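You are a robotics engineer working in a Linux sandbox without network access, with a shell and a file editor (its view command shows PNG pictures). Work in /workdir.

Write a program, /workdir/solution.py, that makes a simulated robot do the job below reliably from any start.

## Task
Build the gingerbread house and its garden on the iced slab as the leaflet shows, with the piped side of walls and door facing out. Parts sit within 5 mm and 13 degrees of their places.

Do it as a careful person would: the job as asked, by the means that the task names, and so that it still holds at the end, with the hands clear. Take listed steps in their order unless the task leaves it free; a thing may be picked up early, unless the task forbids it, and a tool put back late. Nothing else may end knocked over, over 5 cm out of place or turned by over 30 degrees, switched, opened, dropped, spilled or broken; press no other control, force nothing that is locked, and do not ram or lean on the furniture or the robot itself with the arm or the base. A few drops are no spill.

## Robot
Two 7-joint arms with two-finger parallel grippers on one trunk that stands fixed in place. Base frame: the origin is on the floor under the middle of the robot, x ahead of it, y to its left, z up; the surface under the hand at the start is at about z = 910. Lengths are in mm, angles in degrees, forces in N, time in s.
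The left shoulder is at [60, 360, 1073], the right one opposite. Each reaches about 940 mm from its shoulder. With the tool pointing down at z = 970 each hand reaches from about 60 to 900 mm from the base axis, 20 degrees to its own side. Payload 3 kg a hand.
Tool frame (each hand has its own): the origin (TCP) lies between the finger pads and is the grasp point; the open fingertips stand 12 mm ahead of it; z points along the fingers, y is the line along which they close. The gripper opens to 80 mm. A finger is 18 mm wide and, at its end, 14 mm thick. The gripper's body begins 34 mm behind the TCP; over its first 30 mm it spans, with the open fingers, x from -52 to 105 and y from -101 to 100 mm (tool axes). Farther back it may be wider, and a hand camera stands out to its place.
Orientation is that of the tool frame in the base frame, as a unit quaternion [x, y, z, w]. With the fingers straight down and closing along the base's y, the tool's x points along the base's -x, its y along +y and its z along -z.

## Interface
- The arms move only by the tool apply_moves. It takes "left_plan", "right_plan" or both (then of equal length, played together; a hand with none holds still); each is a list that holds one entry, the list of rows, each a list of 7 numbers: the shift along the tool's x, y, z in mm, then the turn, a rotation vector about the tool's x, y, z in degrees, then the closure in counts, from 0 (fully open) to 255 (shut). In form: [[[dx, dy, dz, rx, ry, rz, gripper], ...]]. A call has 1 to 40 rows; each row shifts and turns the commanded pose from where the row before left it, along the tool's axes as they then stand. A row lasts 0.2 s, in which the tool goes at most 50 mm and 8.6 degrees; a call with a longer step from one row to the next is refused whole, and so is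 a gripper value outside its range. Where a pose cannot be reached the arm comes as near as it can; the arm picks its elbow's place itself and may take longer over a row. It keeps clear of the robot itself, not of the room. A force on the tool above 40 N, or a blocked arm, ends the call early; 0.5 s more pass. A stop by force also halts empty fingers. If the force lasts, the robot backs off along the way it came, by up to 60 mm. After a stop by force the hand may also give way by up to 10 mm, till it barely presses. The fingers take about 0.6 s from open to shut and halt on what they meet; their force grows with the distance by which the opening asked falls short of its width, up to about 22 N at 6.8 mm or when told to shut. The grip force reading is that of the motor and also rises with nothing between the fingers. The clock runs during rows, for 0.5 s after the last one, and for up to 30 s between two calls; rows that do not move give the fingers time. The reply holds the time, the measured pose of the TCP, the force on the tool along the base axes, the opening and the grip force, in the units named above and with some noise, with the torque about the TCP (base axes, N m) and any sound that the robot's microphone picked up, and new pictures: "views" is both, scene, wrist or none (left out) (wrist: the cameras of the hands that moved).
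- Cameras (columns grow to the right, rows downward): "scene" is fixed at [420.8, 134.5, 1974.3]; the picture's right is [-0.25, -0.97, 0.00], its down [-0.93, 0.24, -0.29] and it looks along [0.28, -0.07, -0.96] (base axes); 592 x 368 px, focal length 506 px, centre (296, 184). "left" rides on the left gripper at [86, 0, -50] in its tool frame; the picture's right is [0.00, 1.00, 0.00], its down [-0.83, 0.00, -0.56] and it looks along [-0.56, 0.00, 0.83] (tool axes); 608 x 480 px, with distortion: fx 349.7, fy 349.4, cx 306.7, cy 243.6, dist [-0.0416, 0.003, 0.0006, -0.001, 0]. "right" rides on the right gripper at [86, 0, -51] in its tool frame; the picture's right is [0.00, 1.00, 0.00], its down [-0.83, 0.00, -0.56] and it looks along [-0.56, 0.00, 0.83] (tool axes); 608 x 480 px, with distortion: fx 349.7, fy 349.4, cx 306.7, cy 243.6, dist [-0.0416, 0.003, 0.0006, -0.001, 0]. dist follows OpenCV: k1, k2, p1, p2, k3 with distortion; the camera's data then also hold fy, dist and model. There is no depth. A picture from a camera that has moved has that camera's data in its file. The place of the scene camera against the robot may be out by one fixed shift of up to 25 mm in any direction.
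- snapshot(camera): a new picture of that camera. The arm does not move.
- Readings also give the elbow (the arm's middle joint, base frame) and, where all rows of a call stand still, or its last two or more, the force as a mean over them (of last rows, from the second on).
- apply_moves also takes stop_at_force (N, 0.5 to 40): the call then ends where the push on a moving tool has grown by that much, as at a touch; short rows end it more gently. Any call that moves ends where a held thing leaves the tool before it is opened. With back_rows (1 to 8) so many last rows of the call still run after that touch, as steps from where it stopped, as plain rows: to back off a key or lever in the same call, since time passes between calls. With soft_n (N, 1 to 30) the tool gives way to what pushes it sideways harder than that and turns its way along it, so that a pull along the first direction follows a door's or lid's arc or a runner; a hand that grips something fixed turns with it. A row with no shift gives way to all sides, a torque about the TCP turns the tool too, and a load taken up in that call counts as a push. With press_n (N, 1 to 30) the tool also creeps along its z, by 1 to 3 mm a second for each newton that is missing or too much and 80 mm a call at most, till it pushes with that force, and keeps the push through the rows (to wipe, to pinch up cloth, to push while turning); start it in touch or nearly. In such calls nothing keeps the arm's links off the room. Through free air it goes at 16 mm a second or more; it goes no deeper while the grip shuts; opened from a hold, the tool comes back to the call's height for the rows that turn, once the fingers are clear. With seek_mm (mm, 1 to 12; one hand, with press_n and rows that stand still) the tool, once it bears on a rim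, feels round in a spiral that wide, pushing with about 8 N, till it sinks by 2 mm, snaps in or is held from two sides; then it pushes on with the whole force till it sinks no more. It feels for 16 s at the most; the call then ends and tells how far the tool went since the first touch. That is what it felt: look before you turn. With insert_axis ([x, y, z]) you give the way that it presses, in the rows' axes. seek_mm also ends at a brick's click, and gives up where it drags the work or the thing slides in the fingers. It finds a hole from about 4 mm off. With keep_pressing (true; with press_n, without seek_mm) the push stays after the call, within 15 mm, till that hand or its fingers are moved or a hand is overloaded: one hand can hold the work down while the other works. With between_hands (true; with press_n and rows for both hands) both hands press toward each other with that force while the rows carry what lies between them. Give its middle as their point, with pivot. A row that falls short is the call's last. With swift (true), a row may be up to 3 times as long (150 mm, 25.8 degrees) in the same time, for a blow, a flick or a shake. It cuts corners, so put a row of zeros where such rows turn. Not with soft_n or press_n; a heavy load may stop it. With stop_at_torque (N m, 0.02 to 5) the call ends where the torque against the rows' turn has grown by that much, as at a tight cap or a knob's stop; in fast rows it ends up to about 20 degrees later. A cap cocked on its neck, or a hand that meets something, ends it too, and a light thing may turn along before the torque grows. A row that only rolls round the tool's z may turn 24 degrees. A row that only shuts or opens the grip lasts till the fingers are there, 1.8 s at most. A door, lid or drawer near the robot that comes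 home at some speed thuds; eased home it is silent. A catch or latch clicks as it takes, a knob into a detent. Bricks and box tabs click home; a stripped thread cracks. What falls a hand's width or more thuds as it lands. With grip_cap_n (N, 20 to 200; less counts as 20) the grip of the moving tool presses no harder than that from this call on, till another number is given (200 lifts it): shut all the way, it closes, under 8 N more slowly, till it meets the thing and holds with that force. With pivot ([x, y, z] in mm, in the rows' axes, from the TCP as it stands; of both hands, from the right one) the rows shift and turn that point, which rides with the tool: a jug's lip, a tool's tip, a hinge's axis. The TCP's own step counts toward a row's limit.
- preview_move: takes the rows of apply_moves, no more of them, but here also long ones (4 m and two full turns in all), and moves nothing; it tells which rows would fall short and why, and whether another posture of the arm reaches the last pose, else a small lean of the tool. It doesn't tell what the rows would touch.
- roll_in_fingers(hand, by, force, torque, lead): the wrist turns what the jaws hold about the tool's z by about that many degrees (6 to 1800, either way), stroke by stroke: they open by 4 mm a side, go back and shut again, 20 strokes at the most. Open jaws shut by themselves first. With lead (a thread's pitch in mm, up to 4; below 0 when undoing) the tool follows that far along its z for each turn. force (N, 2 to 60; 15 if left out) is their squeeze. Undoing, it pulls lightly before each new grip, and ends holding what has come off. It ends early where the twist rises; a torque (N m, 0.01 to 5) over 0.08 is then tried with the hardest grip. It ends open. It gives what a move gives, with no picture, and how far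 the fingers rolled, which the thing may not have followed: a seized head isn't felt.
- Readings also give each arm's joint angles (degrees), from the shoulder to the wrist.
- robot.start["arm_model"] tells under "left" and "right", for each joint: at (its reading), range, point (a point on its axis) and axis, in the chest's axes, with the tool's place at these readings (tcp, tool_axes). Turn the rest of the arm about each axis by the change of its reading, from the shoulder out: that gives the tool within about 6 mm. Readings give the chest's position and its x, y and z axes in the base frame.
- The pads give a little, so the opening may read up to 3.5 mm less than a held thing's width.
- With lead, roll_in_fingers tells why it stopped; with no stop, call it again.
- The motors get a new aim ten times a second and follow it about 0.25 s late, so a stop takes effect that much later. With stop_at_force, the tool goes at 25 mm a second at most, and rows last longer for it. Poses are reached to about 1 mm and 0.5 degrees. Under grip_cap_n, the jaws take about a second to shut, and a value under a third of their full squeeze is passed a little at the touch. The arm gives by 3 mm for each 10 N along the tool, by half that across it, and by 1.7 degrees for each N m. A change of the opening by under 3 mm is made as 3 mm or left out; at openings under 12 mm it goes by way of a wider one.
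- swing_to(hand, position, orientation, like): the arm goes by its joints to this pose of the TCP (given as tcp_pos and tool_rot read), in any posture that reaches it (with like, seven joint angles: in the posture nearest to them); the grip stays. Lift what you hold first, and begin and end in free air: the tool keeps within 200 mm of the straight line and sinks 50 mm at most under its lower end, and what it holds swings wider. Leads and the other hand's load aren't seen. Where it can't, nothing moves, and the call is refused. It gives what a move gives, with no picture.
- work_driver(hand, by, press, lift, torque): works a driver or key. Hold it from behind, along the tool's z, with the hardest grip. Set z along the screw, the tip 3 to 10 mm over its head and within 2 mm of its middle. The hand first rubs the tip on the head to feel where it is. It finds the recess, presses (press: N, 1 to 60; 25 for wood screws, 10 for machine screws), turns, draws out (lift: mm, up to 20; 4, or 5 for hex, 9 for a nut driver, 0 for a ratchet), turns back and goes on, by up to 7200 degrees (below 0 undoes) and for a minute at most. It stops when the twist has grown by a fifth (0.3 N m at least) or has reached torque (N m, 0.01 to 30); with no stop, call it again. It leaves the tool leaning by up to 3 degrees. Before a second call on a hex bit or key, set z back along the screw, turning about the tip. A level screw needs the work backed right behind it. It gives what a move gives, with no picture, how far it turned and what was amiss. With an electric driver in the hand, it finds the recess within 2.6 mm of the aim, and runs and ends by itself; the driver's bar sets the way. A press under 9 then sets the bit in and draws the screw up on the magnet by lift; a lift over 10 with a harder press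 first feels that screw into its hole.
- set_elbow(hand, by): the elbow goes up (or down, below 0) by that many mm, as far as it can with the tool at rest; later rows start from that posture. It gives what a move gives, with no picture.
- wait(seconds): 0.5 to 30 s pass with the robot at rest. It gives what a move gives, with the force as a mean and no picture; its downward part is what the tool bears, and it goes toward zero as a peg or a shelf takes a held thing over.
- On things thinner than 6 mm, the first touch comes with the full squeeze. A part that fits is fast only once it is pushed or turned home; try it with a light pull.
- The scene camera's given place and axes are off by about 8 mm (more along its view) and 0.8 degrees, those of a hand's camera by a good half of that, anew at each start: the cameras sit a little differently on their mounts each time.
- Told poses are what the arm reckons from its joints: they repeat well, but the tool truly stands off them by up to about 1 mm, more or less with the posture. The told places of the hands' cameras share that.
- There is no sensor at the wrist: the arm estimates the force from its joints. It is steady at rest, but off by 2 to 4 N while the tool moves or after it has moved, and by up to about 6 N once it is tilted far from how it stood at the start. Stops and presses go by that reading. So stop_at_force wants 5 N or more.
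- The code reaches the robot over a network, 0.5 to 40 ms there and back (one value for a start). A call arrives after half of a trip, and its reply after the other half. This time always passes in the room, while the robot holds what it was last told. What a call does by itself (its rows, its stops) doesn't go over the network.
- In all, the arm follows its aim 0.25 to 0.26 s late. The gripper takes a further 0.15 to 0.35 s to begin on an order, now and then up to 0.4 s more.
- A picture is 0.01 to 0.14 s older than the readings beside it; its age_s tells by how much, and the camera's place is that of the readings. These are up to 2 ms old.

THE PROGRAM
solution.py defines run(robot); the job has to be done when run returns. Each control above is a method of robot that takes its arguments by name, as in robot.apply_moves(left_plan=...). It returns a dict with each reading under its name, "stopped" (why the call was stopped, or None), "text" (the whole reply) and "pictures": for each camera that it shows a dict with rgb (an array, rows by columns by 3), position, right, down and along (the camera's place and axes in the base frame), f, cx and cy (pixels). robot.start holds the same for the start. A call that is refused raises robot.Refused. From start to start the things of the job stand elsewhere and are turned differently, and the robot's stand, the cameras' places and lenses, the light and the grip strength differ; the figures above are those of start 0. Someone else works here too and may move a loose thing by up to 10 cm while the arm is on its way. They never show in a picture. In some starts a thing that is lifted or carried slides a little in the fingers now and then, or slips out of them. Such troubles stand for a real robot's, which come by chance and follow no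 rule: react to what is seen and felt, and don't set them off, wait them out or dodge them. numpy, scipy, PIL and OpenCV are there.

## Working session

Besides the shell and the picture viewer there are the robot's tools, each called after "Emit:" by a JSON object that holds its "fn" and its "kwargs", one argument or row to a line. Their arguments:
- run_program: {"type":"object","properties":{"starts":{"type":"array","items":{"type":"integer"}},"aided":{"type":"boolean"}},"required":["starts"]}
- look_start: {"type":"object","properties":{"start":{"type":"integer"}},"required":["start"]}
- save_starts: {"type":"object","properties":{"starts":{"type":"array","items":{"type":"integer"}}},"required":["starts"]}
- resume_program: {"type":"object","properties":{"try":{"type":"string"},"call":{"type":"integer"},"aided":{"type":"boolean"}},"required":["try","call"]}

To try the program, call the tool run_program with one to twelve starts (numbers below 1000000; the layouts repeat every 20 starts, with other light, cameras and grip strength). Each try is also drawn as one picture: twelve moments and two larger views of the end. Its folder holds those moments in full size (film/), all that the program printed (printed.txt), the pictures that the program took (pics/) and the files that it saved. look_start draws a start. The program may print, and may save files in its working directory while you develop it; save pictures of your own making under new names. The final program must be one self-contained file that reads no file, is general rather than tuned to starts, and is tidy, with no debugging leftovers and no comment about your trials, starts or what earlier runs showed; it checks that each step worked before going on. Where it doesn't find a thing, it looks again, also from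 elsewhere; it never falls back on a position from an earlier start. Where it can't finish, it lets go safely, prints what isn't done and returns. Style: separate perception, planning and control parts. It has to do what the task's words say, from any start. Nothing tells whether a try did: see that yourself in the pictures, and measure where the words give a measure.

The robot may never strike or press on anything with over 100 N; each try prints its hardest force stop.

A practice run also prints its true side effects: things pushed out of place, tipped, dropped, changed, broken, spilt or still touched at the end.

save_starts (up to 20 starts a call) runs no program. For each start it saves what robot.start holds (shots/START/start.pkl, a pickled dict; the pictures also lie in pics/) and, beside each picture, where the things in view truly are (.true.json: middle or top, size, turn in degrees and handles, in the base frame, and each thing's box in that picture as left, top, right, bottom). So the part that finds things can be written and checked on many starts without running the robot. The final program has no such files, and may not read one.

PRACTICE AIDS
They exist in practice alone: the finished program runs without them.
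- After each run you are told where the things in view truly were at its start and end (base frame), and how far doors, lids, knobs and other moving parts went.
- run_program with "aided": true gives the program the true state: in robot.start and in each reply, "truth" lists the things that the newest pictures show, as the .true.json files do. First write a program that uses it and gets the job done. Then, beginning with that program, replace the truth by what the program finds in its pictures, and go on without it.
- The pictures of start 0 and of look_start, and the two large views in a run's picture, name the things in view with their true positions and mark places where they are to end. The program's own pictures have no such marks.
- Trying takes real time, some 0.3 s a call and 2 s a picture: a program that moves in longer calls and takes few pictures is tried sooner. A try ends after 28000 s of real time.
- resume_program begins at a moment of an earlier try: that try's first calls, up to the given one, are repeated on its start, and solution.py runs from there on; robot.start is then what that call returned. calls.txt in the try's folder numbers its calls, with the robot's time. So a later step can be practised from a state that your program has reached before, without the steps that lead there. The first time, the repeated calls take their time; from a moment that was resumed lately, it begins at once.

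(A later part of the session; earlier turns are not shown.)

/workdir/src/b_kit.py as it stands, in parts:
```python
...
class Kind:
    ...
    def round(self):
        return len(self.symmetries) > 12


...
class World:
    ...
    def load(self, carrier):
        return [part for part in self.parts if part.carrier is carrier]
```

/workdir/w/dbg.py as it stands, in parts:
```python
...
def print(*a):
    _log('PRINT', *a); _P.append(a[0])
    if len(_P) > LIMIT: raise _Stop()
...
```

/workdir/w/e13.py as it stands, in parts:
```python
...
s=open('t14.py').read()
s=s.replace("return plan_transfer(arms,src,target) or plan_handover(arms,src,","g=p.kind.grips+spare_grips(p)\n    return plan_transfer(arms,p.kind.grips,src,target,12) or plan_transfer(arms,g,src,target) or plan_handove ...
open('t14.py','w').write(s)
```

```bash
cd /workdir; cat src/d_planning.py
```

```text
# --------------------------------------------------------------------------------------------
# Planning: reach, clearance, routes, viewpoints and grasps
# --------------------------------------------------------------------------------------------

DOWN = turn(y=180)
STANDOFF = 60.0
FULL_REACH = 712.0
UPPER_ARM, FOREARM, WRIST_OFFSET, WRIST_TO_TCP = 326.6, 392.8, 88.0, 207.0
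HAND_BALLS = np.array([(0, y, -70, 45) for y in (-68, -23, 23, 68)]
                      + [(88, 0, -70, 32), (0, 0, -15, 45), (0, 0, -140, 55), (0, 0, -215, 62)], float)
UNDERSIDE = unit(box((-1, 0, 1), (-1, 0, 1), (-1,)))


class Posture:
    """How an arm stands, elbow up, for each of a stack of tool poses."""

    def __init__(self, shoulder, poses):
        self.poses = poses = np.reshape(poses, (-1, 4, 4))
        axis = poses[:, :3, 2]
        forearm = unit(poses[:, :3, 3] - WRIST_TO_TCP * axis - shoulder)
        for _ in range(4):
            outwards = unit(forearm - axis * dot(forearm, axis))
            wrist = poses[:, :3, 3] - WRIST_TO_TCP * axis - WRIST_OFFSET * outwards
            along, span = unit(wrist - shoulder), np.linalg.norm(wrist - shoulder, axis=1, keepdims=True)
            above, length = unit(UP - along * along[:, 2:]), np.clip(span, 200, UPPER_ARM + FOREARM - 1)
            ahead = (UPPER_ARM ** 2 - FOREARM ** 2 + length ** 2) / (2 * length)
            rise = np.sqrt(UPPER_ARM ** 2 - ahead ** 2)
            slope = np.arctan2(rise, length - ahead) + np.radians(12.1)
            forearm = along * np.cos(slope) - above * np.sin(slope)
        elbow = shoulder + ahead * along + rise * above
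        self.reach, self.bend = span[:, 0], angle_between(forearm, axis)
        self.swivel = angle_between(np.cross(forearm, axis), np.cross(above, along))
        roll = np.degrees(np.arctan2(dot(outwards, poses[:, :3, 1]), -dot(outwards, poses[:, :3, 0])))[:, 0]
        self.roll = (225 - np.sign(shoulder[1]) * roll) % 360 - 225
        self.links = np.stack([elbow + (wrist - elbow) * share for share in np.linspace(0, 1, 6)], 1)

    @property
    def strain(self):
        """Zero for an easy pose, growing towards the joints' ends, and infinite beyond them."""
        shares = np.array([(self.reach - 680) / (FULL_REACH - 680), (400 - self.reach) / 100, (40 - self.bend) / 32,
                           (self.bend - 140) / 25, (self.swivel - 60) / 50, (np.abs(self.roll + 45) - 120) / 35])
        return np.where(shares.max(0) > 1, np.inf, 2 * (np.maximum(shares, 0) ** 2).sum(0))

    @property
    def underside(self):
        return np.concatenate([self.links[:, k, None] + 70 * UNDERSIDE for k in (3, 4, 5)], 1)

    def balls(self):
        """Centres and radii of balls that cover the arm."""
        centres = np.concatenate([self.links, apply(self.poses, HAND_BALLS[:, :3])], 1)
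        return centres, np.r_[np.full(self.links.shape[1], 75), HAND_BALLS[:, 3]]

    def room_from(self, other):
        """For each pose, the distance to the nearest part of another arm's postures."""
        (mine, radii), (theirs, _) = self.balls(), other.balls()
        distances = np.linalg.norm(mine[:, None, :, None] - theirs[None, :, None], axis=-1)
        return (distances - radii[:, None] - radii).min((1, 2, 3))

    def forearm_room(self, other):
        """For each pose, the forearm's distance from another arm in its pose of the same index."""
        theirs, radii = other.balls()
        return (np.linalg.norm(self.links[:, :, None] - theirs[:, None], axis=-1) - 75 - radii).min((1, 2))


class HeightMap:
    """The heights that a travelling hand has to stay above: the things' tops with a margin."""

    CELL, CORNER, SIZE = 4.0, np.array([0.0, -900.0]), (350, 450)

    def __init__(self, things, margin, lowest):
        tops = np.full(self.SIZE, -np.inf, np.float32)
        for thing in things:
            points = apply(thing.pose, thing.shape.cloud)
            np.maximum.at(tops, self.cells(points), points[:, 2])
        width = 2 * round(margin / self.CELL) + 1
        grown = cv2.dilate(tops, cv2.getStructuringElement(cv2.MORPH_ELLIPSE, (width, width)))
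        self.heights = np.maximum(grown + margin, lowest)

    def cells(self, points):
        cells = np.clip(((points[..., :2] - self.CORNER) / self.CELL).astype(int), 0, np.subtract(self.SIZE, 1))
        return cells[..., 0], cells[..., 1]

    def lift(self, posture, points):
        """How far each pose has to rise for the arm, and points that ride on the tool, to be clear."""
        points = np.concatenate([apply(posture.poses, points), posture.underside], 1)
        return np.maximum((self.heights[self.cells(points)] - points[..., 2]).max(1), 0)


def hand_points(gap):
    cloud = hand_shape(10 * int(np.ceil(gap / 10))).cloud
    return cloud[cloud[:, 2] > -112]


def stride(a, b):
    """The length of a move, with a degree counted as five millimetres."""
    step = untwist(inverse(a) @ b)
    return max(np.linalg.norm(step[:3]), 5 * np.linalg.norm(step[3:]))


def blend(a, b, share):
    return a @ twist(share * untwist(inverse(a) @ b))


def glide(shoulder, start, end):
    """Close poses from start to end in a straight line, rolling the way that the wrist can follow."""
    tilt = aligning(start[:3, 2], end[:3, 2])
    roll = untwist(inverse(tilt @ start) @ end)[5]
    paths = []
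    for way in (roll, roll - np.copysign(360, roll)):
        shares = np.linspace(0, 1, int(max(stride(start, end), 5 * abs(way)) / 12) + 2)
        paths.append(np.array([placed_at(start[:3, 3] + share * (end - start)[:3, 3],
                                         twist(share * untwist(tilt)) @ start @ turn(z=share * way)) for share in shares]))
    return min(paths, key=lambda path: np.abs(np.diff(Posture(shoulder, path).roll)).max() > 180)


def eased(shoulder, path):
    """The path with the tool leaning outwards wherever the arm would not reach otherwise."""
    path = path.copy()
    for _ in range(40):
        for k in np.nonzero(Posture(shoulder, path).reach > FULL_REACH + 1)[0]:
            axis = unit(np.cross(path[k, :3, 3] - shoulder, UP))
            path[k] = about(path[k, :3, 3], turn(*axis)) @ path[k]
    return path


def route(shoulder, start, end, points, heights):
    """A path that rises as far as needed, crosses over all that is in the way, and comes down."""
    path = glide(shoulder, start, end)
    for _ in range(3):
        levels = path[:, 2, 3] + heights.lift(Posture(shoulder, eased(shoulder, path)), points)
        path[:, 2, 3] = np.minimum(np.maximum.accumulate(levels), np.maximum.accumulate(levels[::-1])[::-1])
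        steps = np.arange(len(path))
        path[:, 2, 3] = (path[:, 2, 3] - 12 * np.abs(steps[:, None] - steps)).max(1)
    rise, descent = glide(shoulder, start, path[0]), glide(shoulder, path[-1], end)
    return np.concatenate([[start], eased(shoulder, np.concatenate([rise[1:-1], path, descent[1:-1]])), [end]])


class Viewpoints:
    """The poses from which an arm's camera can look at a point, clear of the scene and the other arm."""

    def __init__(self, shoulder, point, distances, heights, other=None):
        grid = np.array(list(itertools.product(range(-180, 180, 15), range(25, 100, 10), distances, (0, -14, 14))))
        azimuth, depression = np.radians(grid[:, :2].T)
        sights = np.c_[np.cos(depression) * np.cos(azimuth), np.cos(depression) * np.sin(azimuth), -np.sin(depression)]
        eyes = point - grid[:, 2:3] * sights
        poses = np.tile(np.eye(4), (len(grid), 1, 1))
        poses[:, :3, :3] = Rotation.from_euler("ZY", np.c_[grid[:, 0], 124 + grid[:, 1] + grid[:, 3]], True).as_matrix()
        poses[:, :3, 3] = eyes - poses[:, :3, :3] @ CAMERA_IN_TOOL[:3, 3]
        costs = Posture(shoulder, poses).strain + np.abs(grid[:, 3]) / 20
        keep = np.nonzero(np.isfinite(costs))[0]
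        posture = Posture(shoulder, poses[keep])
        free = heights.lift(posture, hand_points(80)[::3]) <= 0
        keep = keep[free if other is None else free & (posture.room_from(other) > 35)]
        self.point, self.poses, self.eyes, self.costs = point, poses[keep], eyes[keep], costs[keep]

    def nearest(self, azimuth, depression):
        """The pose that looks most nearly in the given direction."""
        wish = apply(turn(z=azimuth) @ turn(y=depression), (1, 0, 0))
        askew = (np.degrees(np.arctan2(-self.poses[:, 0, 1], self.poses[:, 1, 1])) - azimuth + 180) % 360 - 180
        return self.poses[np.argmin(self.costs + angle_between(self.point - self.eyes, wish) / 6 + np.abs(askew) / 30)]

    def best_for(self, sights, start):
        """The pose whose pictures tell most about a thing's pose.

        Each sight gives the thing at one of its stations, the other things, and another eye that sees it there.
        """
        known = [np.diag(np.array([5, 5, 5, 8, 8, 8]) ** -2.0) + information(*sight) for sight in sights]
        costs = self.costs + np.array([stride(start, pose) for pose in self.poses]) / 500
        lever = np.r_[1, 1, 1, np.full(3, np.radians(sights[0][0].shape.radius))] ** 2
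        tried = []
        for k in np.argsort(costs):
            if len(tried) < 30 and all(np.linalg.norm(self.eyes[k] - self.eyes[j]) > 70 for _, j in tried):
                doubts = [np.diag(inverse(before + information(thing, others, self.eyes[k]))) @ lever
                          for before, (thing, others, _) in zip(known, sights)]
                tried.append((3 * np.log(doubts).mean() + costs[k], k))
        return self.poses[min(tried)[1]]


def information(thing, others, eye):
    """The normal matrix that a picture from eye would add to the fit of a thing's pose."""
    total = np.zeros((6, 6))
    for colour in thing.colours:
        local, across = outline(thing, colour, others, eye)
        pull = across / dot(across, across)
        slopes = np.c_[pull, np.radians(np.cross(local - thing.shape.middle, pull))]
        total += slopes.T @ slopes
    return total


class Surroundings:
    """The things near some poses of a part, for exact checks of a hand's clearance."""

    def __init__(self, world, part, poses):
        things, middles, backdrop = world.scene(part), apply(poses, [part.shape.middle]), world.backdrop
        near = [thing for thing in things if np.linalg.norm(thing.middle - middles, axis=-1).min() < thing.shape.radius + 170]
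        self.trays = [(inverse(thing.pose), thing.shape) for thing in near if not isinstance(thing, Part)]
        self.edges, self.points = (
            np.vstack([np.zeros((0, 3))] + [apply(thing.pose, thing.shape.cloud if of_parts else thing.shape.edges[0])
                                            for thing in near if isinstance(thing, Part) == of_parts])
            for of_parts in (False, True))
        self.backdrop, self.heights = backdrop, HeightMap(things, 10, TABLE + 20)

    def room(self, pose, gap):
        """The hand's distance from the surroundings, up to 8 mm; that from table and trays counts double."""
        corners = apply(pose, hand_shape(gap).corners)
        low = corners[corners[:, 2] < TABLE + 32]
        room = 2 * min([corners[:, 2].min() - TABLE]
                       + [shape.distance(apply(back, low)).min() for back, shape in self.trays if len(low)])
        if room > 1:
            room = min(room, hand_room(pose, gap, self.points))
        return min(room, 2 * hand_room(pose, gap, self.edges)) if room > 1 else room

    def hindrance(self, shoulder, tools):
        """For each tool pose, the cost of the arm's strain and of its nearness to the scene and the leaflet."""
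        posture = Posture(shoulder, tools)
        corners = apply(inverse(self.backdrop.pose) @ tools, hand_shape(40).corners)
        depths = -self.backdrop.shape.distance(corners.reshape(-1, 3)).reshape(len(tools), -1).min(1)
        costs = np.maximum(posture.strain, Posture(shoulder, shift(z=20) @ tools).strain) + np.maximum(depths, 0) / 10
        return np.where(self.heights.lift(posture, np.zeros((0, 3))) > 0, np.inf, costs)


def hand_room(pose, gap, points):
    """The hand's distance from points, counted up to 8 mm."""
    local = pose[:3, :3].T @ (points - pose[:3, 3]).T
    x, y, z = np.abs(local[0]), np.abs(local[1]), local[2]
    near = ((z < -26) & (((x < 31) & (y < 110)) | ((y < 27) & (x < 115)))) | ((z < 20) & (x < 19) & (y < gap / 2 + 34))
    return hand_shape(gap).distance(local.T[near]).min(initial=8.0) if near.any() else 8.0


@dataclass
class Hold:
    """An arm's grip on a part at some pose, and the opening with which the fingers come or go."""
    cost: float
    arm: object
    grip: Grip
    part: np.ndarray
    gap: int

    @property
    def tool(self):
        return self.part @ self.grip.pose


class Station:
    """One end of a part's way: the poses that it may have there, each with a cost.

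    Where it is picked up, it may be lying otherwise till the fingers shut.
    """

    def __init__(self, world, part, poses, costs, lying=None):
        self.part, self.poses, self.costs, self.lying = part, poses, costs, lying
        self.around = Surroundings(world, part, poses)

    @functools.cache
    def arm_costs(self, arm, grip):
        across = np.maximum(-self.poses[:, 1, 3] * np.sign(arm.shoulder[1]), 0) / 100
        return self.around.hindrance(arm.shoulder, self.poses @ grip.pose) + self.costs + across

    def best_hold(self, arm, grip, limit):
        """The hold with this arm and grip that is easiest and has most room, if one costs less than limit."""
        best, costs = None, self.arm_costs(arm, grip)
        for k in np.argsort(costs):
            if not costs[k] < limit:
                break
            tool = self.poses[k] @ grip.pose
            own_points = apply(self.poses[k] if self.lying is None else self.lying, self.part.shape.cloud)
            shut_room = self.around.room(tool, round(grip.width))
            for play in (9, 6, 3.5):
                gap, cost = min(80, round(grip.width + 2 * play)), costs[k] + (9 - play) / 6
                needed = max(6 / (max(limit - cost, 0) + 1), 1)
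                room = min(shut_room, 2 * hand_room(tool, gap, own_points)) if cost < limit and shut_room > needed else 0
                for step in (0, 15, 35, STANDOFF):
                    for way in (tool @ shift(z=-step), shift(z=step) @ tool)[:1 + bool(step)]:
                        room = min(room, self.around.room(way, gap)) if room > needed else room
                if room > needed:
                    limit = cost + max(6 / room - 1, 0)
                    best = Hold(limit, arm, grip, self.poses[k], gap)
        return best


def level(part):
    """A part's pose; one with several like sides is turned about its own axis so that its y axis lies most nearly level."""
    if part.kind.round:
        return part.pose @ turn(z=heading(part.pose[2, :2]))
    return min(part.pose @ part.kind.symmetries, key=lambda pose: abs(pose[2, 1]))


def tip_towards(pose, direction):
    """The shift of a tool that brings the fingertips' foremost edge in a direction to where the TCP was."""
    return shift(-9 * np.sign(np.round(pose[:3, 0] @ direction, 3)), 0, -FINGERTIP)


def spare_grips(part):
    """Grips from above on the spans of a part as it lies; the shallower ones stop just short of the table."""
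    grips, down = [], -level(part)[2, :3]
    for closing, width, point in part.kind.spans:
        towards = unit(down - closing * (down @ closing))
        for depth in (2.3, 6) * bool(towards @ down > 0.6):
            grips += [Grip(shift(*depth * towards) @ grip.pose @ tip_towards(grip.pose, towards), width, grip.cost)
                      for grip in pinches(closing, width, [point], range(-45, 46, 15), cost=4 - depth / 6, towards=towards)]
    return grips


def source_of(world, part):
    """Where a part is picked up. A lying rod swings into line as the fingers shut."""
    poses = level(part) @ part.kind.symmetries
    swings = (0, -12, 12, -24, 24) if part.kind is WAFERS else (0,)
    return Station(world, part, np.concatenate([about(part.middle, turn(z=swing)) @ poses for swing in swings]),
                   np.repeat(np.abs(swings) / 4, len(poses)), part.pose)


def plan_transfer(arms, grips, source, target, limit=24.0):
    """The holds, at pick and put, with which one hand most easily takes a part from a source to a target."""
    options = [(grip.cost + source.arm_costs(arm, grip).min() + target.arm_costs(arm, grip).min(), arm, grip)
               for arm, grip in itertools.product(arms, grips)]
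    best = None
    for bound, arm, grip in sorted(options, key=lambda option: option[0]):
        if bound >= limit:
            break
        pick = source.best_hold(arm, grip, limit - grip.cost - target.arm_costs(arm, grip).min())
        put = pick and target.best_hold(arm, grip, limit - grip.cost - pick.cost)
        if put:
            best, limit = [pick, put], grip.cost + pick.cost + put.cost - 0.3
    return best


@functools.cache
def room_between_hands(giving, taking):
    """How near two hands on one part come to each other while one arrives and the other leaves."""
    points, other = hand_points(giving.width + 18)[::3], hand_shape(min(80, round(taking.width + 18)))
    return min(other.distance(apply(inverse(taking.pose @ shift(z=-come)) @ giving.pose @ shift(z=-go), points)).min()
               for come, go in ((0, 0), (30, 0), (STANDOFF, 0), (0, 30), (0, STANDOFF)))


def meeting(part, pick, put, spot, heights):
    """The cost and the part's pose for passing it from one hand to the other above a spot."""
    poses = ANY_TURNS @ shift(*-part.shape.middle)
    poses[:, :3, 3] += spot
    slants = np.array([angle_between((poses @ hold.grip.pose)[:, :3, 2], -UP) for hold in (pick, put)])
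    poses, costs = poses[slants.max(0) < 110], ((slants / 60) ** 2).sum(0)[slants.max(0) < 110]
    if not len(poses):
        return np.inf, None
    poses[:, 2, 3] += np.max([heights.lift(Posture(hold.arm.shoulder, poses @ hold.grip.pose), hand_shape(80).corners)
                              for hold in (pick, put)], 0)
    for back in (0, 2 * STANDOFF):
        giver, taker = (Posture(hold.arm.shoulder, poses @ hold.grip.pose @ shift(z=-back)) for hold in (pick, put))
        room = np.minimum(giver.forearm_room(taker), taker.forearm_room(giver))
        costs = costs + (giver.strain + taker.strain) / 2 + np.maximum(60 - room, 0) / 10
    return costs.min(), poses[costs.argmin()]


def plan_handover(arms, grips, source, target, spot, heights, limit=36.0):
    """The holds with which one hand picks a part up and gives it above a spot, and the other takes and puts it."""
    picks, puts = (list(filter(None, (station.best_hold(arm, grip, 16) for arm, grip in itertools.product(arms, choice))))
                   for station, choice in ((source, grips), (target, source.part.kind.grips)))
    pairs = [(pick.grip.cost + pick.cost + 2 * (put.grip.cost + put.cost), pick, put)
             for pick, put in itertools.product(picks, puts) if pick.arm is not put.arm]
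    best = None
    for bound, pick, put in sorted(pairs, key=lambda pair: pair[0])[:600]:
        room = room_between_hands(pick.grip, put.grip) if bound < limit else 0
        if room > 5 and bound + 40 / room < limit:
            cost, pose = meeting(source.part, pick, put, spot, heights)
            if bound + 40 / room + cost < limit:
                give, take = (Hold(cost, hold.arm, hold.grip, pose, min(80, round(hold.grip.width + 18))) for hold in (pick, put))
                best, limit = [pick, give, take, put], bound + 40 / room + cost - 0.5
    return best


def seat_of(world, part):
    """Where a part may be let go in or just over its seat."""
    seats, lifts = world.slab.pose @ part.seat @ part.kind.symmetries, (0, 2, 4, 6)
    return Station(world, part, np.concatenate([shift(z=lift) @ seats for lift in lifts]), np.repeat(lifts, len(seats)))


def settled(part, pose, trays):
    """A part's pose after it has sunk straight onto the tray or the table under its middle."""
    above = np.r_[apply(pose, part.shape.middle)[:2], TABLE + 100]
    surface = max(above[2] - cast(trays, above, above - UP[None])[0][0], TABLE)
    return shift(z=surface - apply(pose, part.shape.corners)[:, 2].min()) @ pose


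def clearance(part, pose, things):
    """The least distance of a part at a pose from things, leaving out what it merely rests on."""
    points = apply(shift(z=3) @ pose, part.shape.cloud)
    return min((thing.shape.distance(apply(inverse(thing.pose), points)).min() for thing in things
                if np.linalg.norm(thing.middle - points[0]) < thing.shape.radius + 2 * part.shape.radius + 15), default=15)


def in_slabs_way(world, points, margin=0.0):
    """Whether any of the points lies on the slab or where it may be drawn to."""
    points = apply(inverse(world.slab.pose), points)[..., :2]
    return (np.abs(points - (-105, 0)) < np.add((225, 170), margin)).all(-1).any()


def parking_for(world, part, rest, beside_slab=False):
    """Where a part may be let go lying in a given way: on a free spot of the board or near the table's front.

    A gumdrop may lean a little, since it then drops onto its foot.
    """
    others = [thing for thing in world.scene(part) if thing is not world.board]
    points = np.vstack([apply(thing.pose, thing.shape.cloud) for thing in others])
    zones = [apply(world.board.pose, box(range(-88, -57, 10), range(25, 160, 10), (0,)))] * int(part.shape.radius < 60)
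    zones += [box((430,), range(y, y + 200, 20), (TABLE,)) for y in ((-320, 140) if beside_slab else (-200, 20))]
    leans = (0, 10, 20, 30) if part.kind in GUMDROP_KINDS.values() else (0,)
    goals, costs = [], []
    for spots in zones:
        spot = max(spots, key=lambda spot: np.linalg.norm((points - spot)[:, :2], axis=1).min())
        for yaw, lean in itertools.product(range(0, 360, 15), leans):
            goal = placed_at(spot, turn(z=yaw) @ turn(y=-lean) @ rest) @ shift(*-part.shape.middle)
            goals.append(shift(z=1) @ settled(part, goal, [world.board]))
            in_the_way = beside_slab and in_slabs_way(world, apply(goal, part.shape.corners), 10)
            costs.append((lean / 15) ** 2 + max(12 - clearance(part, goals[-1], others), 0)
                         + max(3 - clearance(part, goals[-1], [world.board]), 0) * 5 + 100 * in_the_way)
    return Station(world, part, np.array(goals), np.array(costs))


def openness(arms, part, pose, obstacles):
    """How well a part lies for being taken, in mm: with room from the points that stand higher, and within easy reach."""
    points = apply(pose, part.shape.cloud)
    room = KDTree(obstacles[obstacles[:, 2] > points[:, 2].min() + 3, :2]).query(points[:, :2])[0].min()
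    reach = min(np.linalg.norm(points.mean(0) - arm.shoulder) for arm in arms)
    return min(room, 70) - max(reach - 640, 0) / 3


def drag_moves(arms, world, part):
    """The level moves that bring a part into the open, over known table and past other things, best first."""
    others, trays = world.scene(part), [world.slab, world.rack, world.board]
    obstacles = np.vstack([apply(thing.pose, thing.shape.cloud) for thing in others])
    least, before = min(clearance(part, part.pose, others), 2) - 1.5, openness(arms, part, part.pose, obstacles)
    ups = [pose[:3, :3] @ rest[2, :3] for pose in part.pose @ part.kind.symmetries for rest in part.kind.rests]
    flat = about(part.middle, aligning(max(ups, key=lambda up: up[2]), UP)) @ part.pose
    options = []
    for way in np.vstack([(tray.pose @ spins(24 if tray is world.slab else 4))[:, :3, 0] for tray in trays]):
        for length in range(10, 261, 10):
            end = settled(part, shift(*length * way) @ flat, trays)
            safe = np.abs(apply(np.array([end, part.pose]), [part.shape.middle])[:, 0, :2] - (650, 0)) / (230, 420)
            if safe[0].max() > max(safe[1].max(), 1) or clearance(part, shift(*length * way) @ part.pose, others) < least:
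                break
            gain = openness(arms, part, end, obstacles) - before
            options += [(length / 8 - gain, length * way)] * bool(gain > 5)
    return [move for _, move in sorted(options, key=lambda option: option[0])]


def plan_drag(arms, world, part):
    """The arm, tool pose and level move with which shut fingertips, bearing on a part, drag it into the open."""
    cloud = apply(part.pose, part.shape.cloud)
    spots = (part.middle + box(*[np.array([0, -0.4, 0.4]) * part.shape.radius] * 2, (0,)))[:, :2]
    under = [cloud[np.linalg.norm(cloud[:, :2] - spot, axis=1) < 5] for spot in spots]
    tops = [np.r_[points[:, :2].mean(0), points[:, 2].max()] for points in under if len(points) > 3]
    tools = np.array([shift(*top) @ spin @ lean @ tip_towards(lean, -UP) for top in tops
                      for lean in (turn(y=180), turn(y=200), turn(y=160), turn(y=220)) for spin in spins(12)])
    for move in drag_moves(arms, world, part)[:40]:
        around = Surroundings(world, part, np.array([part.pose, shift(*move) @ part.pose]))
        costs = np.array([around.hindrance(arm.shoulder, tools) + around.hindrance(arm.shoulder, shift(*move) @ tools)
                          for arm in arms]) + np.arange(len(tools)) / 50
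        for a, t in zip(*np.unravel_index(np.argsort(costs, None), costs.shape)):
            steps = [*np.linspace(0, 1, 6)[:, None] * move, 30 * UP, 60 * UP, move + 30 * UP]
            if costs[a, t] < 20 and all(around.room(shift(*step) @ tools[t], 0) > 3 for step in steps):
                return arms[a], tools[t], move
    return None


def footprint_room(tray, others, move):
    """The least distance from other things that a tray keeps while it slides by a level move."""
    points = np.vstack([apply(thing.pose, thing.shape.cloud) for thing in others])
    points = apply(inverse(tray.pose), points[points[:, 2] < TABLE + 25])
    low, high = tray.shape.corners.min(0)[:2], tray.shape.corners.max(0)[:2]
    steps = np.linspace(0, 1, 12)[:, None, None] * (move @ tray.pose[:3, :3])[:2]
    return np.maximum(low - points[:, :2] + steps, points[:, :2] - steps - high).max(2).min()


def plan_draw(tray, shoulder, point, reach, others):
    """The shortest slide of a tray, clear of other things, that brings a point on it within reach of a shoulder."""
    moves = box(range(0, -241, -8), range(-32, 33, 8), (0,))
    excess = np.linalg.norm((apply(tray.pose, point) + moves - shoulder)[:, :2], axis=1) - reach
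    costs = np.linalg.norm(moves * [1, 1.5, 1], axis=1) + 20 * np.maximum(excess, 0)
    wanted = min(footprint_room(tray, others, np.zeros(3)), 8)
    return moves[min(np.argsort(costs)[:100],
                     key=lambda k: costs[k] + 15 * max(wanted - footprint_room(tray, others, moves[k]), 0))]
```

```bash
cd /workdir; cat > w/t48.py <<'E'
import pickle,glob,sys,numpy as np
for run in sys.argv[1:]:
    last={}
    for f in sorted(glob.glob(f'runs/{run}/s[0-9][0-9][0-9].pkl')):
        d=pickle.load(open(f,'rb')); T=d['truth']; T=T.get('things',[]) if isinstance(T,dict) else T
        for t in T:
            if 'centre' in t and any(k in t['name'] for k in('slab','rack','board','tray')):
                c=np.array(t['centre']); n=t['name']
                if n in last and np.linalg.norm(c-last[n][0])>4: print(run,n,'call',last[n][1],'->',d['call'],last[n][0],c-last[n][0],t.get('turn'),[h[1][:3,3].round() for h in d['hands']])
                last[n]=(c,d['call'])
E
python w/t48.py 024_start123 024_start121 024_start126 024_start128 023_start122 023_start131 023_start139 019_start113 019_start102 017_start107 017_start111; sed -n 14,26p runs/024_start123/moves.txt | cut -c1-170; python - <<'E'
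import pickle
d=pickle.load(open('/workdir/runs/024_start123/s028.pkl','rb'));print(d['call'],[t['name'] for t in d['truth']])
E
```

```text
024_start123 iced cake slab call 49 -> 51 [699. -14. 919.] [55. 20.  0.] None [array([616.,  -7., 960.]), array([ 678., -334., 1083.])]
024_start121 iced cake slab call 97 -> 107 [700. -65. 919.] [-66.  20.   0.] None [array([ 579.,  -18., 1127.]), array([ 389., -500., 1170.])]
024_start121 iced cake slab call 109 -> 119 [634. -45. 919.] [-6.  0.  0.] None [array([ 577.,  -20., 1127.]), array([ 389., -500., 1170.])]
024_start121 iced cake slab call 1079 -> 1085 [628. -45. 919.] [64.  2.  0.] None [array([ 661.,  -26., 1148.]), array([ 390., -500., 1170.])]
024_start126 iced cake slab call 113 -> 123 [750.  33. 919.] [-62.   8.   0.] None [array([ 630.,   73., 1127.]), array([ 662., -330., 1084.])]
024_start126 iced cake slab call 125 -> 136 [688.  41. 919.] [-6.  0.  0.] None [array([ 623.,   64., 1126.]), array([ 662., -330., 1084.])]
024_start126 iced cake slab call 138 -> 148 [682.  41. 919.] [-5.  0.  0.] None [array([ 625.,   64., 1127.]), array([ 662., -330., 1084.])]
024_start126 iced cake slab call 1116 -> 1122 [677.  41. 919.] [65.  1.  0.] None [array([ 713.,   59., 1146.]), array([ 390., -500., 1170.])]
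024_start128 iced cake slab call 89 -> 96 [707.  52. 919.] [-17.   1.   0.] None [array([ 634.,   84., 1127.]), array([ 390., -499., 1170.])]
024_start128 iced cake slab call 98 -> 108 [690.  53. 919.] [-8.  0.  0.] None [array([ 606.,   93., 1195.]), array([ 389., -499., 1170.])]
023_start122 iced cake slab call 152 -> 162 [722. -63. 919.] [-78.  34.   0.] None [array([ 594.,    2., 1127.]), array([ 691., -360., 1088.])]
023_start122 iced cake slab call 164 -> 173 [644. -29. 919.] [-4.  1.  0.] None [array([ 587.,   -3., 1127.]), array([ 691., -360., 1088.])]
023_start122 iced cake slab call 1086 -> 1090 [640. -28. 919.] [65.  0.  0.] None [array([ 675.,  -37., 1146.]), array([ 390., -500., 1171.])]
023_start122 iced cake slab call 1092 -> 1096 [705. -28. 919.] [9. 0. 0.] None [array([ 685.,  -27., 1146.]), array([ 390., -500., 1171.])]
023_start139 iced cake slab call 115 -> 125 [666. -61. 919.] [-34.  15.   0.] None [array([ 577.,  -20., 1127.]), array([ 463., -291., 1027.])]
023_start139 iced cake slab call 127 -> 137 [632. -46. 919.] [-5.  0.  0.] None [array([ 575.,  -22., 1128.]), array([ 463., -291., 1027.])]
023_start139 iced cake slab call 1103 -> 1108 [627. -46. 919.] [22.  0.  0.] None [array([ 606.,  -30., 1125.]), array([ 391., -500., 1170.])]
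019_start113 iced cake slab call 85 -> 95 [743.  97. 919.] [-23.   2.   0.] None [array([ 646.,  121., 1127.]), array([ 391., -501., 1170.])]
019_start113 iced cake slab call 97 -> 104 [720.  99. 919.] [-5. -1.  0.] None [array([ 642.,  112., 1128.]), array([ 391., -501., 1170.])]
019_start113 iced cake slab call 106 -> 116 [715.  98. 919.] [-8.  1.  0.] None [array([ 646.,  110., 1127.]), array([ 391., -501., 1170.])]
019_start113 iced cake slab call 1050 -> 1055 [707.  99. 919.] [16.  1.  0.] None [array([ 678.,  111., 1126.]), array([ 391., -501., 1170.])]
019_start102 iced cake slab call 232 -> 242 [722. -63. 919.] [-80.  35.   0.] None [array([ 593.,    2., 1127.]), array([ 665., -300., 1040.])]
017_start107 iced cake slab call 85 -> 96 [685.  40. 919.] [-12.   4.   0.] None [array([ 600.,   88., 1195.]), array([ 834., -198., 1063.])]
26 right 12 [ 0.39 -0.4  -0.05 -0.06  0.03  0.18] [ 853.9 -323.2 1084.1] [-0.2  0.7  2.1] 80.1 0.1 [  1  42   6  59 -14  68  39] 
28 right 15 [-0.87 -0.42  0.27  0.11 -0.12 -0.26] [ 837.8 -394.8 1050.8] [0.1 1.1 1.6] 80.1 0.1 [-18  44  23  62  -8  69 -45] 
30 right 27 [ 0.18 -0.26  0.39 -0.14 -0.05  0.13] [ 863.3 -387.  1011.9] [-2.1 -0.1  2. ] 80.1 0.1 [-14  45   9  68  36  57  94] 
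32 right 17 [-0.31 -0.35 -1.04 -0.2   0.21 -0.18] [ 496.6 -409.1 1067.1] [2.  1.4 2.4] 80.1 0.1 [-16 -19   9 140   3  58  36] 
34 right 15 [0.29 0.31 0.34 0.13 0.08 0.45] [ 512.  -454.4 1026.8] [0.3 0.3 1.7] 80.1 0.2 [ -9 -12  -3 139   0  52 -41] 
36 right 13 [ 0.71 -0.07 -0.   -0.05  0.   -0.41] [ 563.7 -452.2 1024.3] [-0.1 -0.8  3.6] 80.1 0.0 [ -9  14  -3 104   2  90   2] 
38 right 10 [-0.85  0.7   0.56  0.16  0.25  0.27] [ 582.  -297.3 1038.6] [ 0.4 -2.6  0.9] 80.1 0.0 [  2  -2   5 126  -1  55  38] 
40 right 15 [ 0.8   0.64  0.53  0.5   0.09 -0.18] [ 583.4 -324.2 1038.6] [1.1 1.  2.3] 80.1 0.0 [  2  -2   2 127   0  55 -42] 
42 right 13 [-1.06  0.   -0.28 -0.08  0.07 -0.14] [ 630.9 -308.5 1083. ] [-0.3 -0.7  1.6] 80.1 0.0 [  4  24   0  81   2 104   4] 
44 right 11 [ 0.03  0.06 -0.45 -0.13  0.08  0.02] [ 628.9 -322.9 1039.6] [0.3 0.3 0.7] 80.1 0.0 [  7   5  -3 117   0  57  34] 
46 right 15 [ 0.2   0.   -0.25 -0.01  0.13  0.33] [ 613.  -369.  1078.3] [0.9 1.1 2.1] 80.1 0.0 [  3   0  -4 117   1  62 -46] 
48 right 13 [ 0.11  0.2   0.49  0.03 -0.04 -0.58] [ 677.5 -333.8 1082.9] [-0.3 -0.8  1.9] 80.1 0.1 [  6  35  -6  64   4 110   0] 
50 left 14 [-0.08  0.39  0.   -0.23  0.01  0.07] [616.1  -7.4 960. ] [0.8 1.  0.7] 80.1 0.0 [29 27  5 98 -3 55 30] 
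63 ['iced cake slab', 'plain gable wall', 'star gable wall', 'gingerbread side wall', 'gingerbread roof panel', 'gingerbread fence', 'peppermint stick', 'gingerbread side wall', 'gingerbread roof panel', 'gingerbread fence', 'peppermint stick', 'wafer roll', 'gingerbread chimney', 'green tree biscuit', 'white tree biscuit', 'red gumdrop']
```

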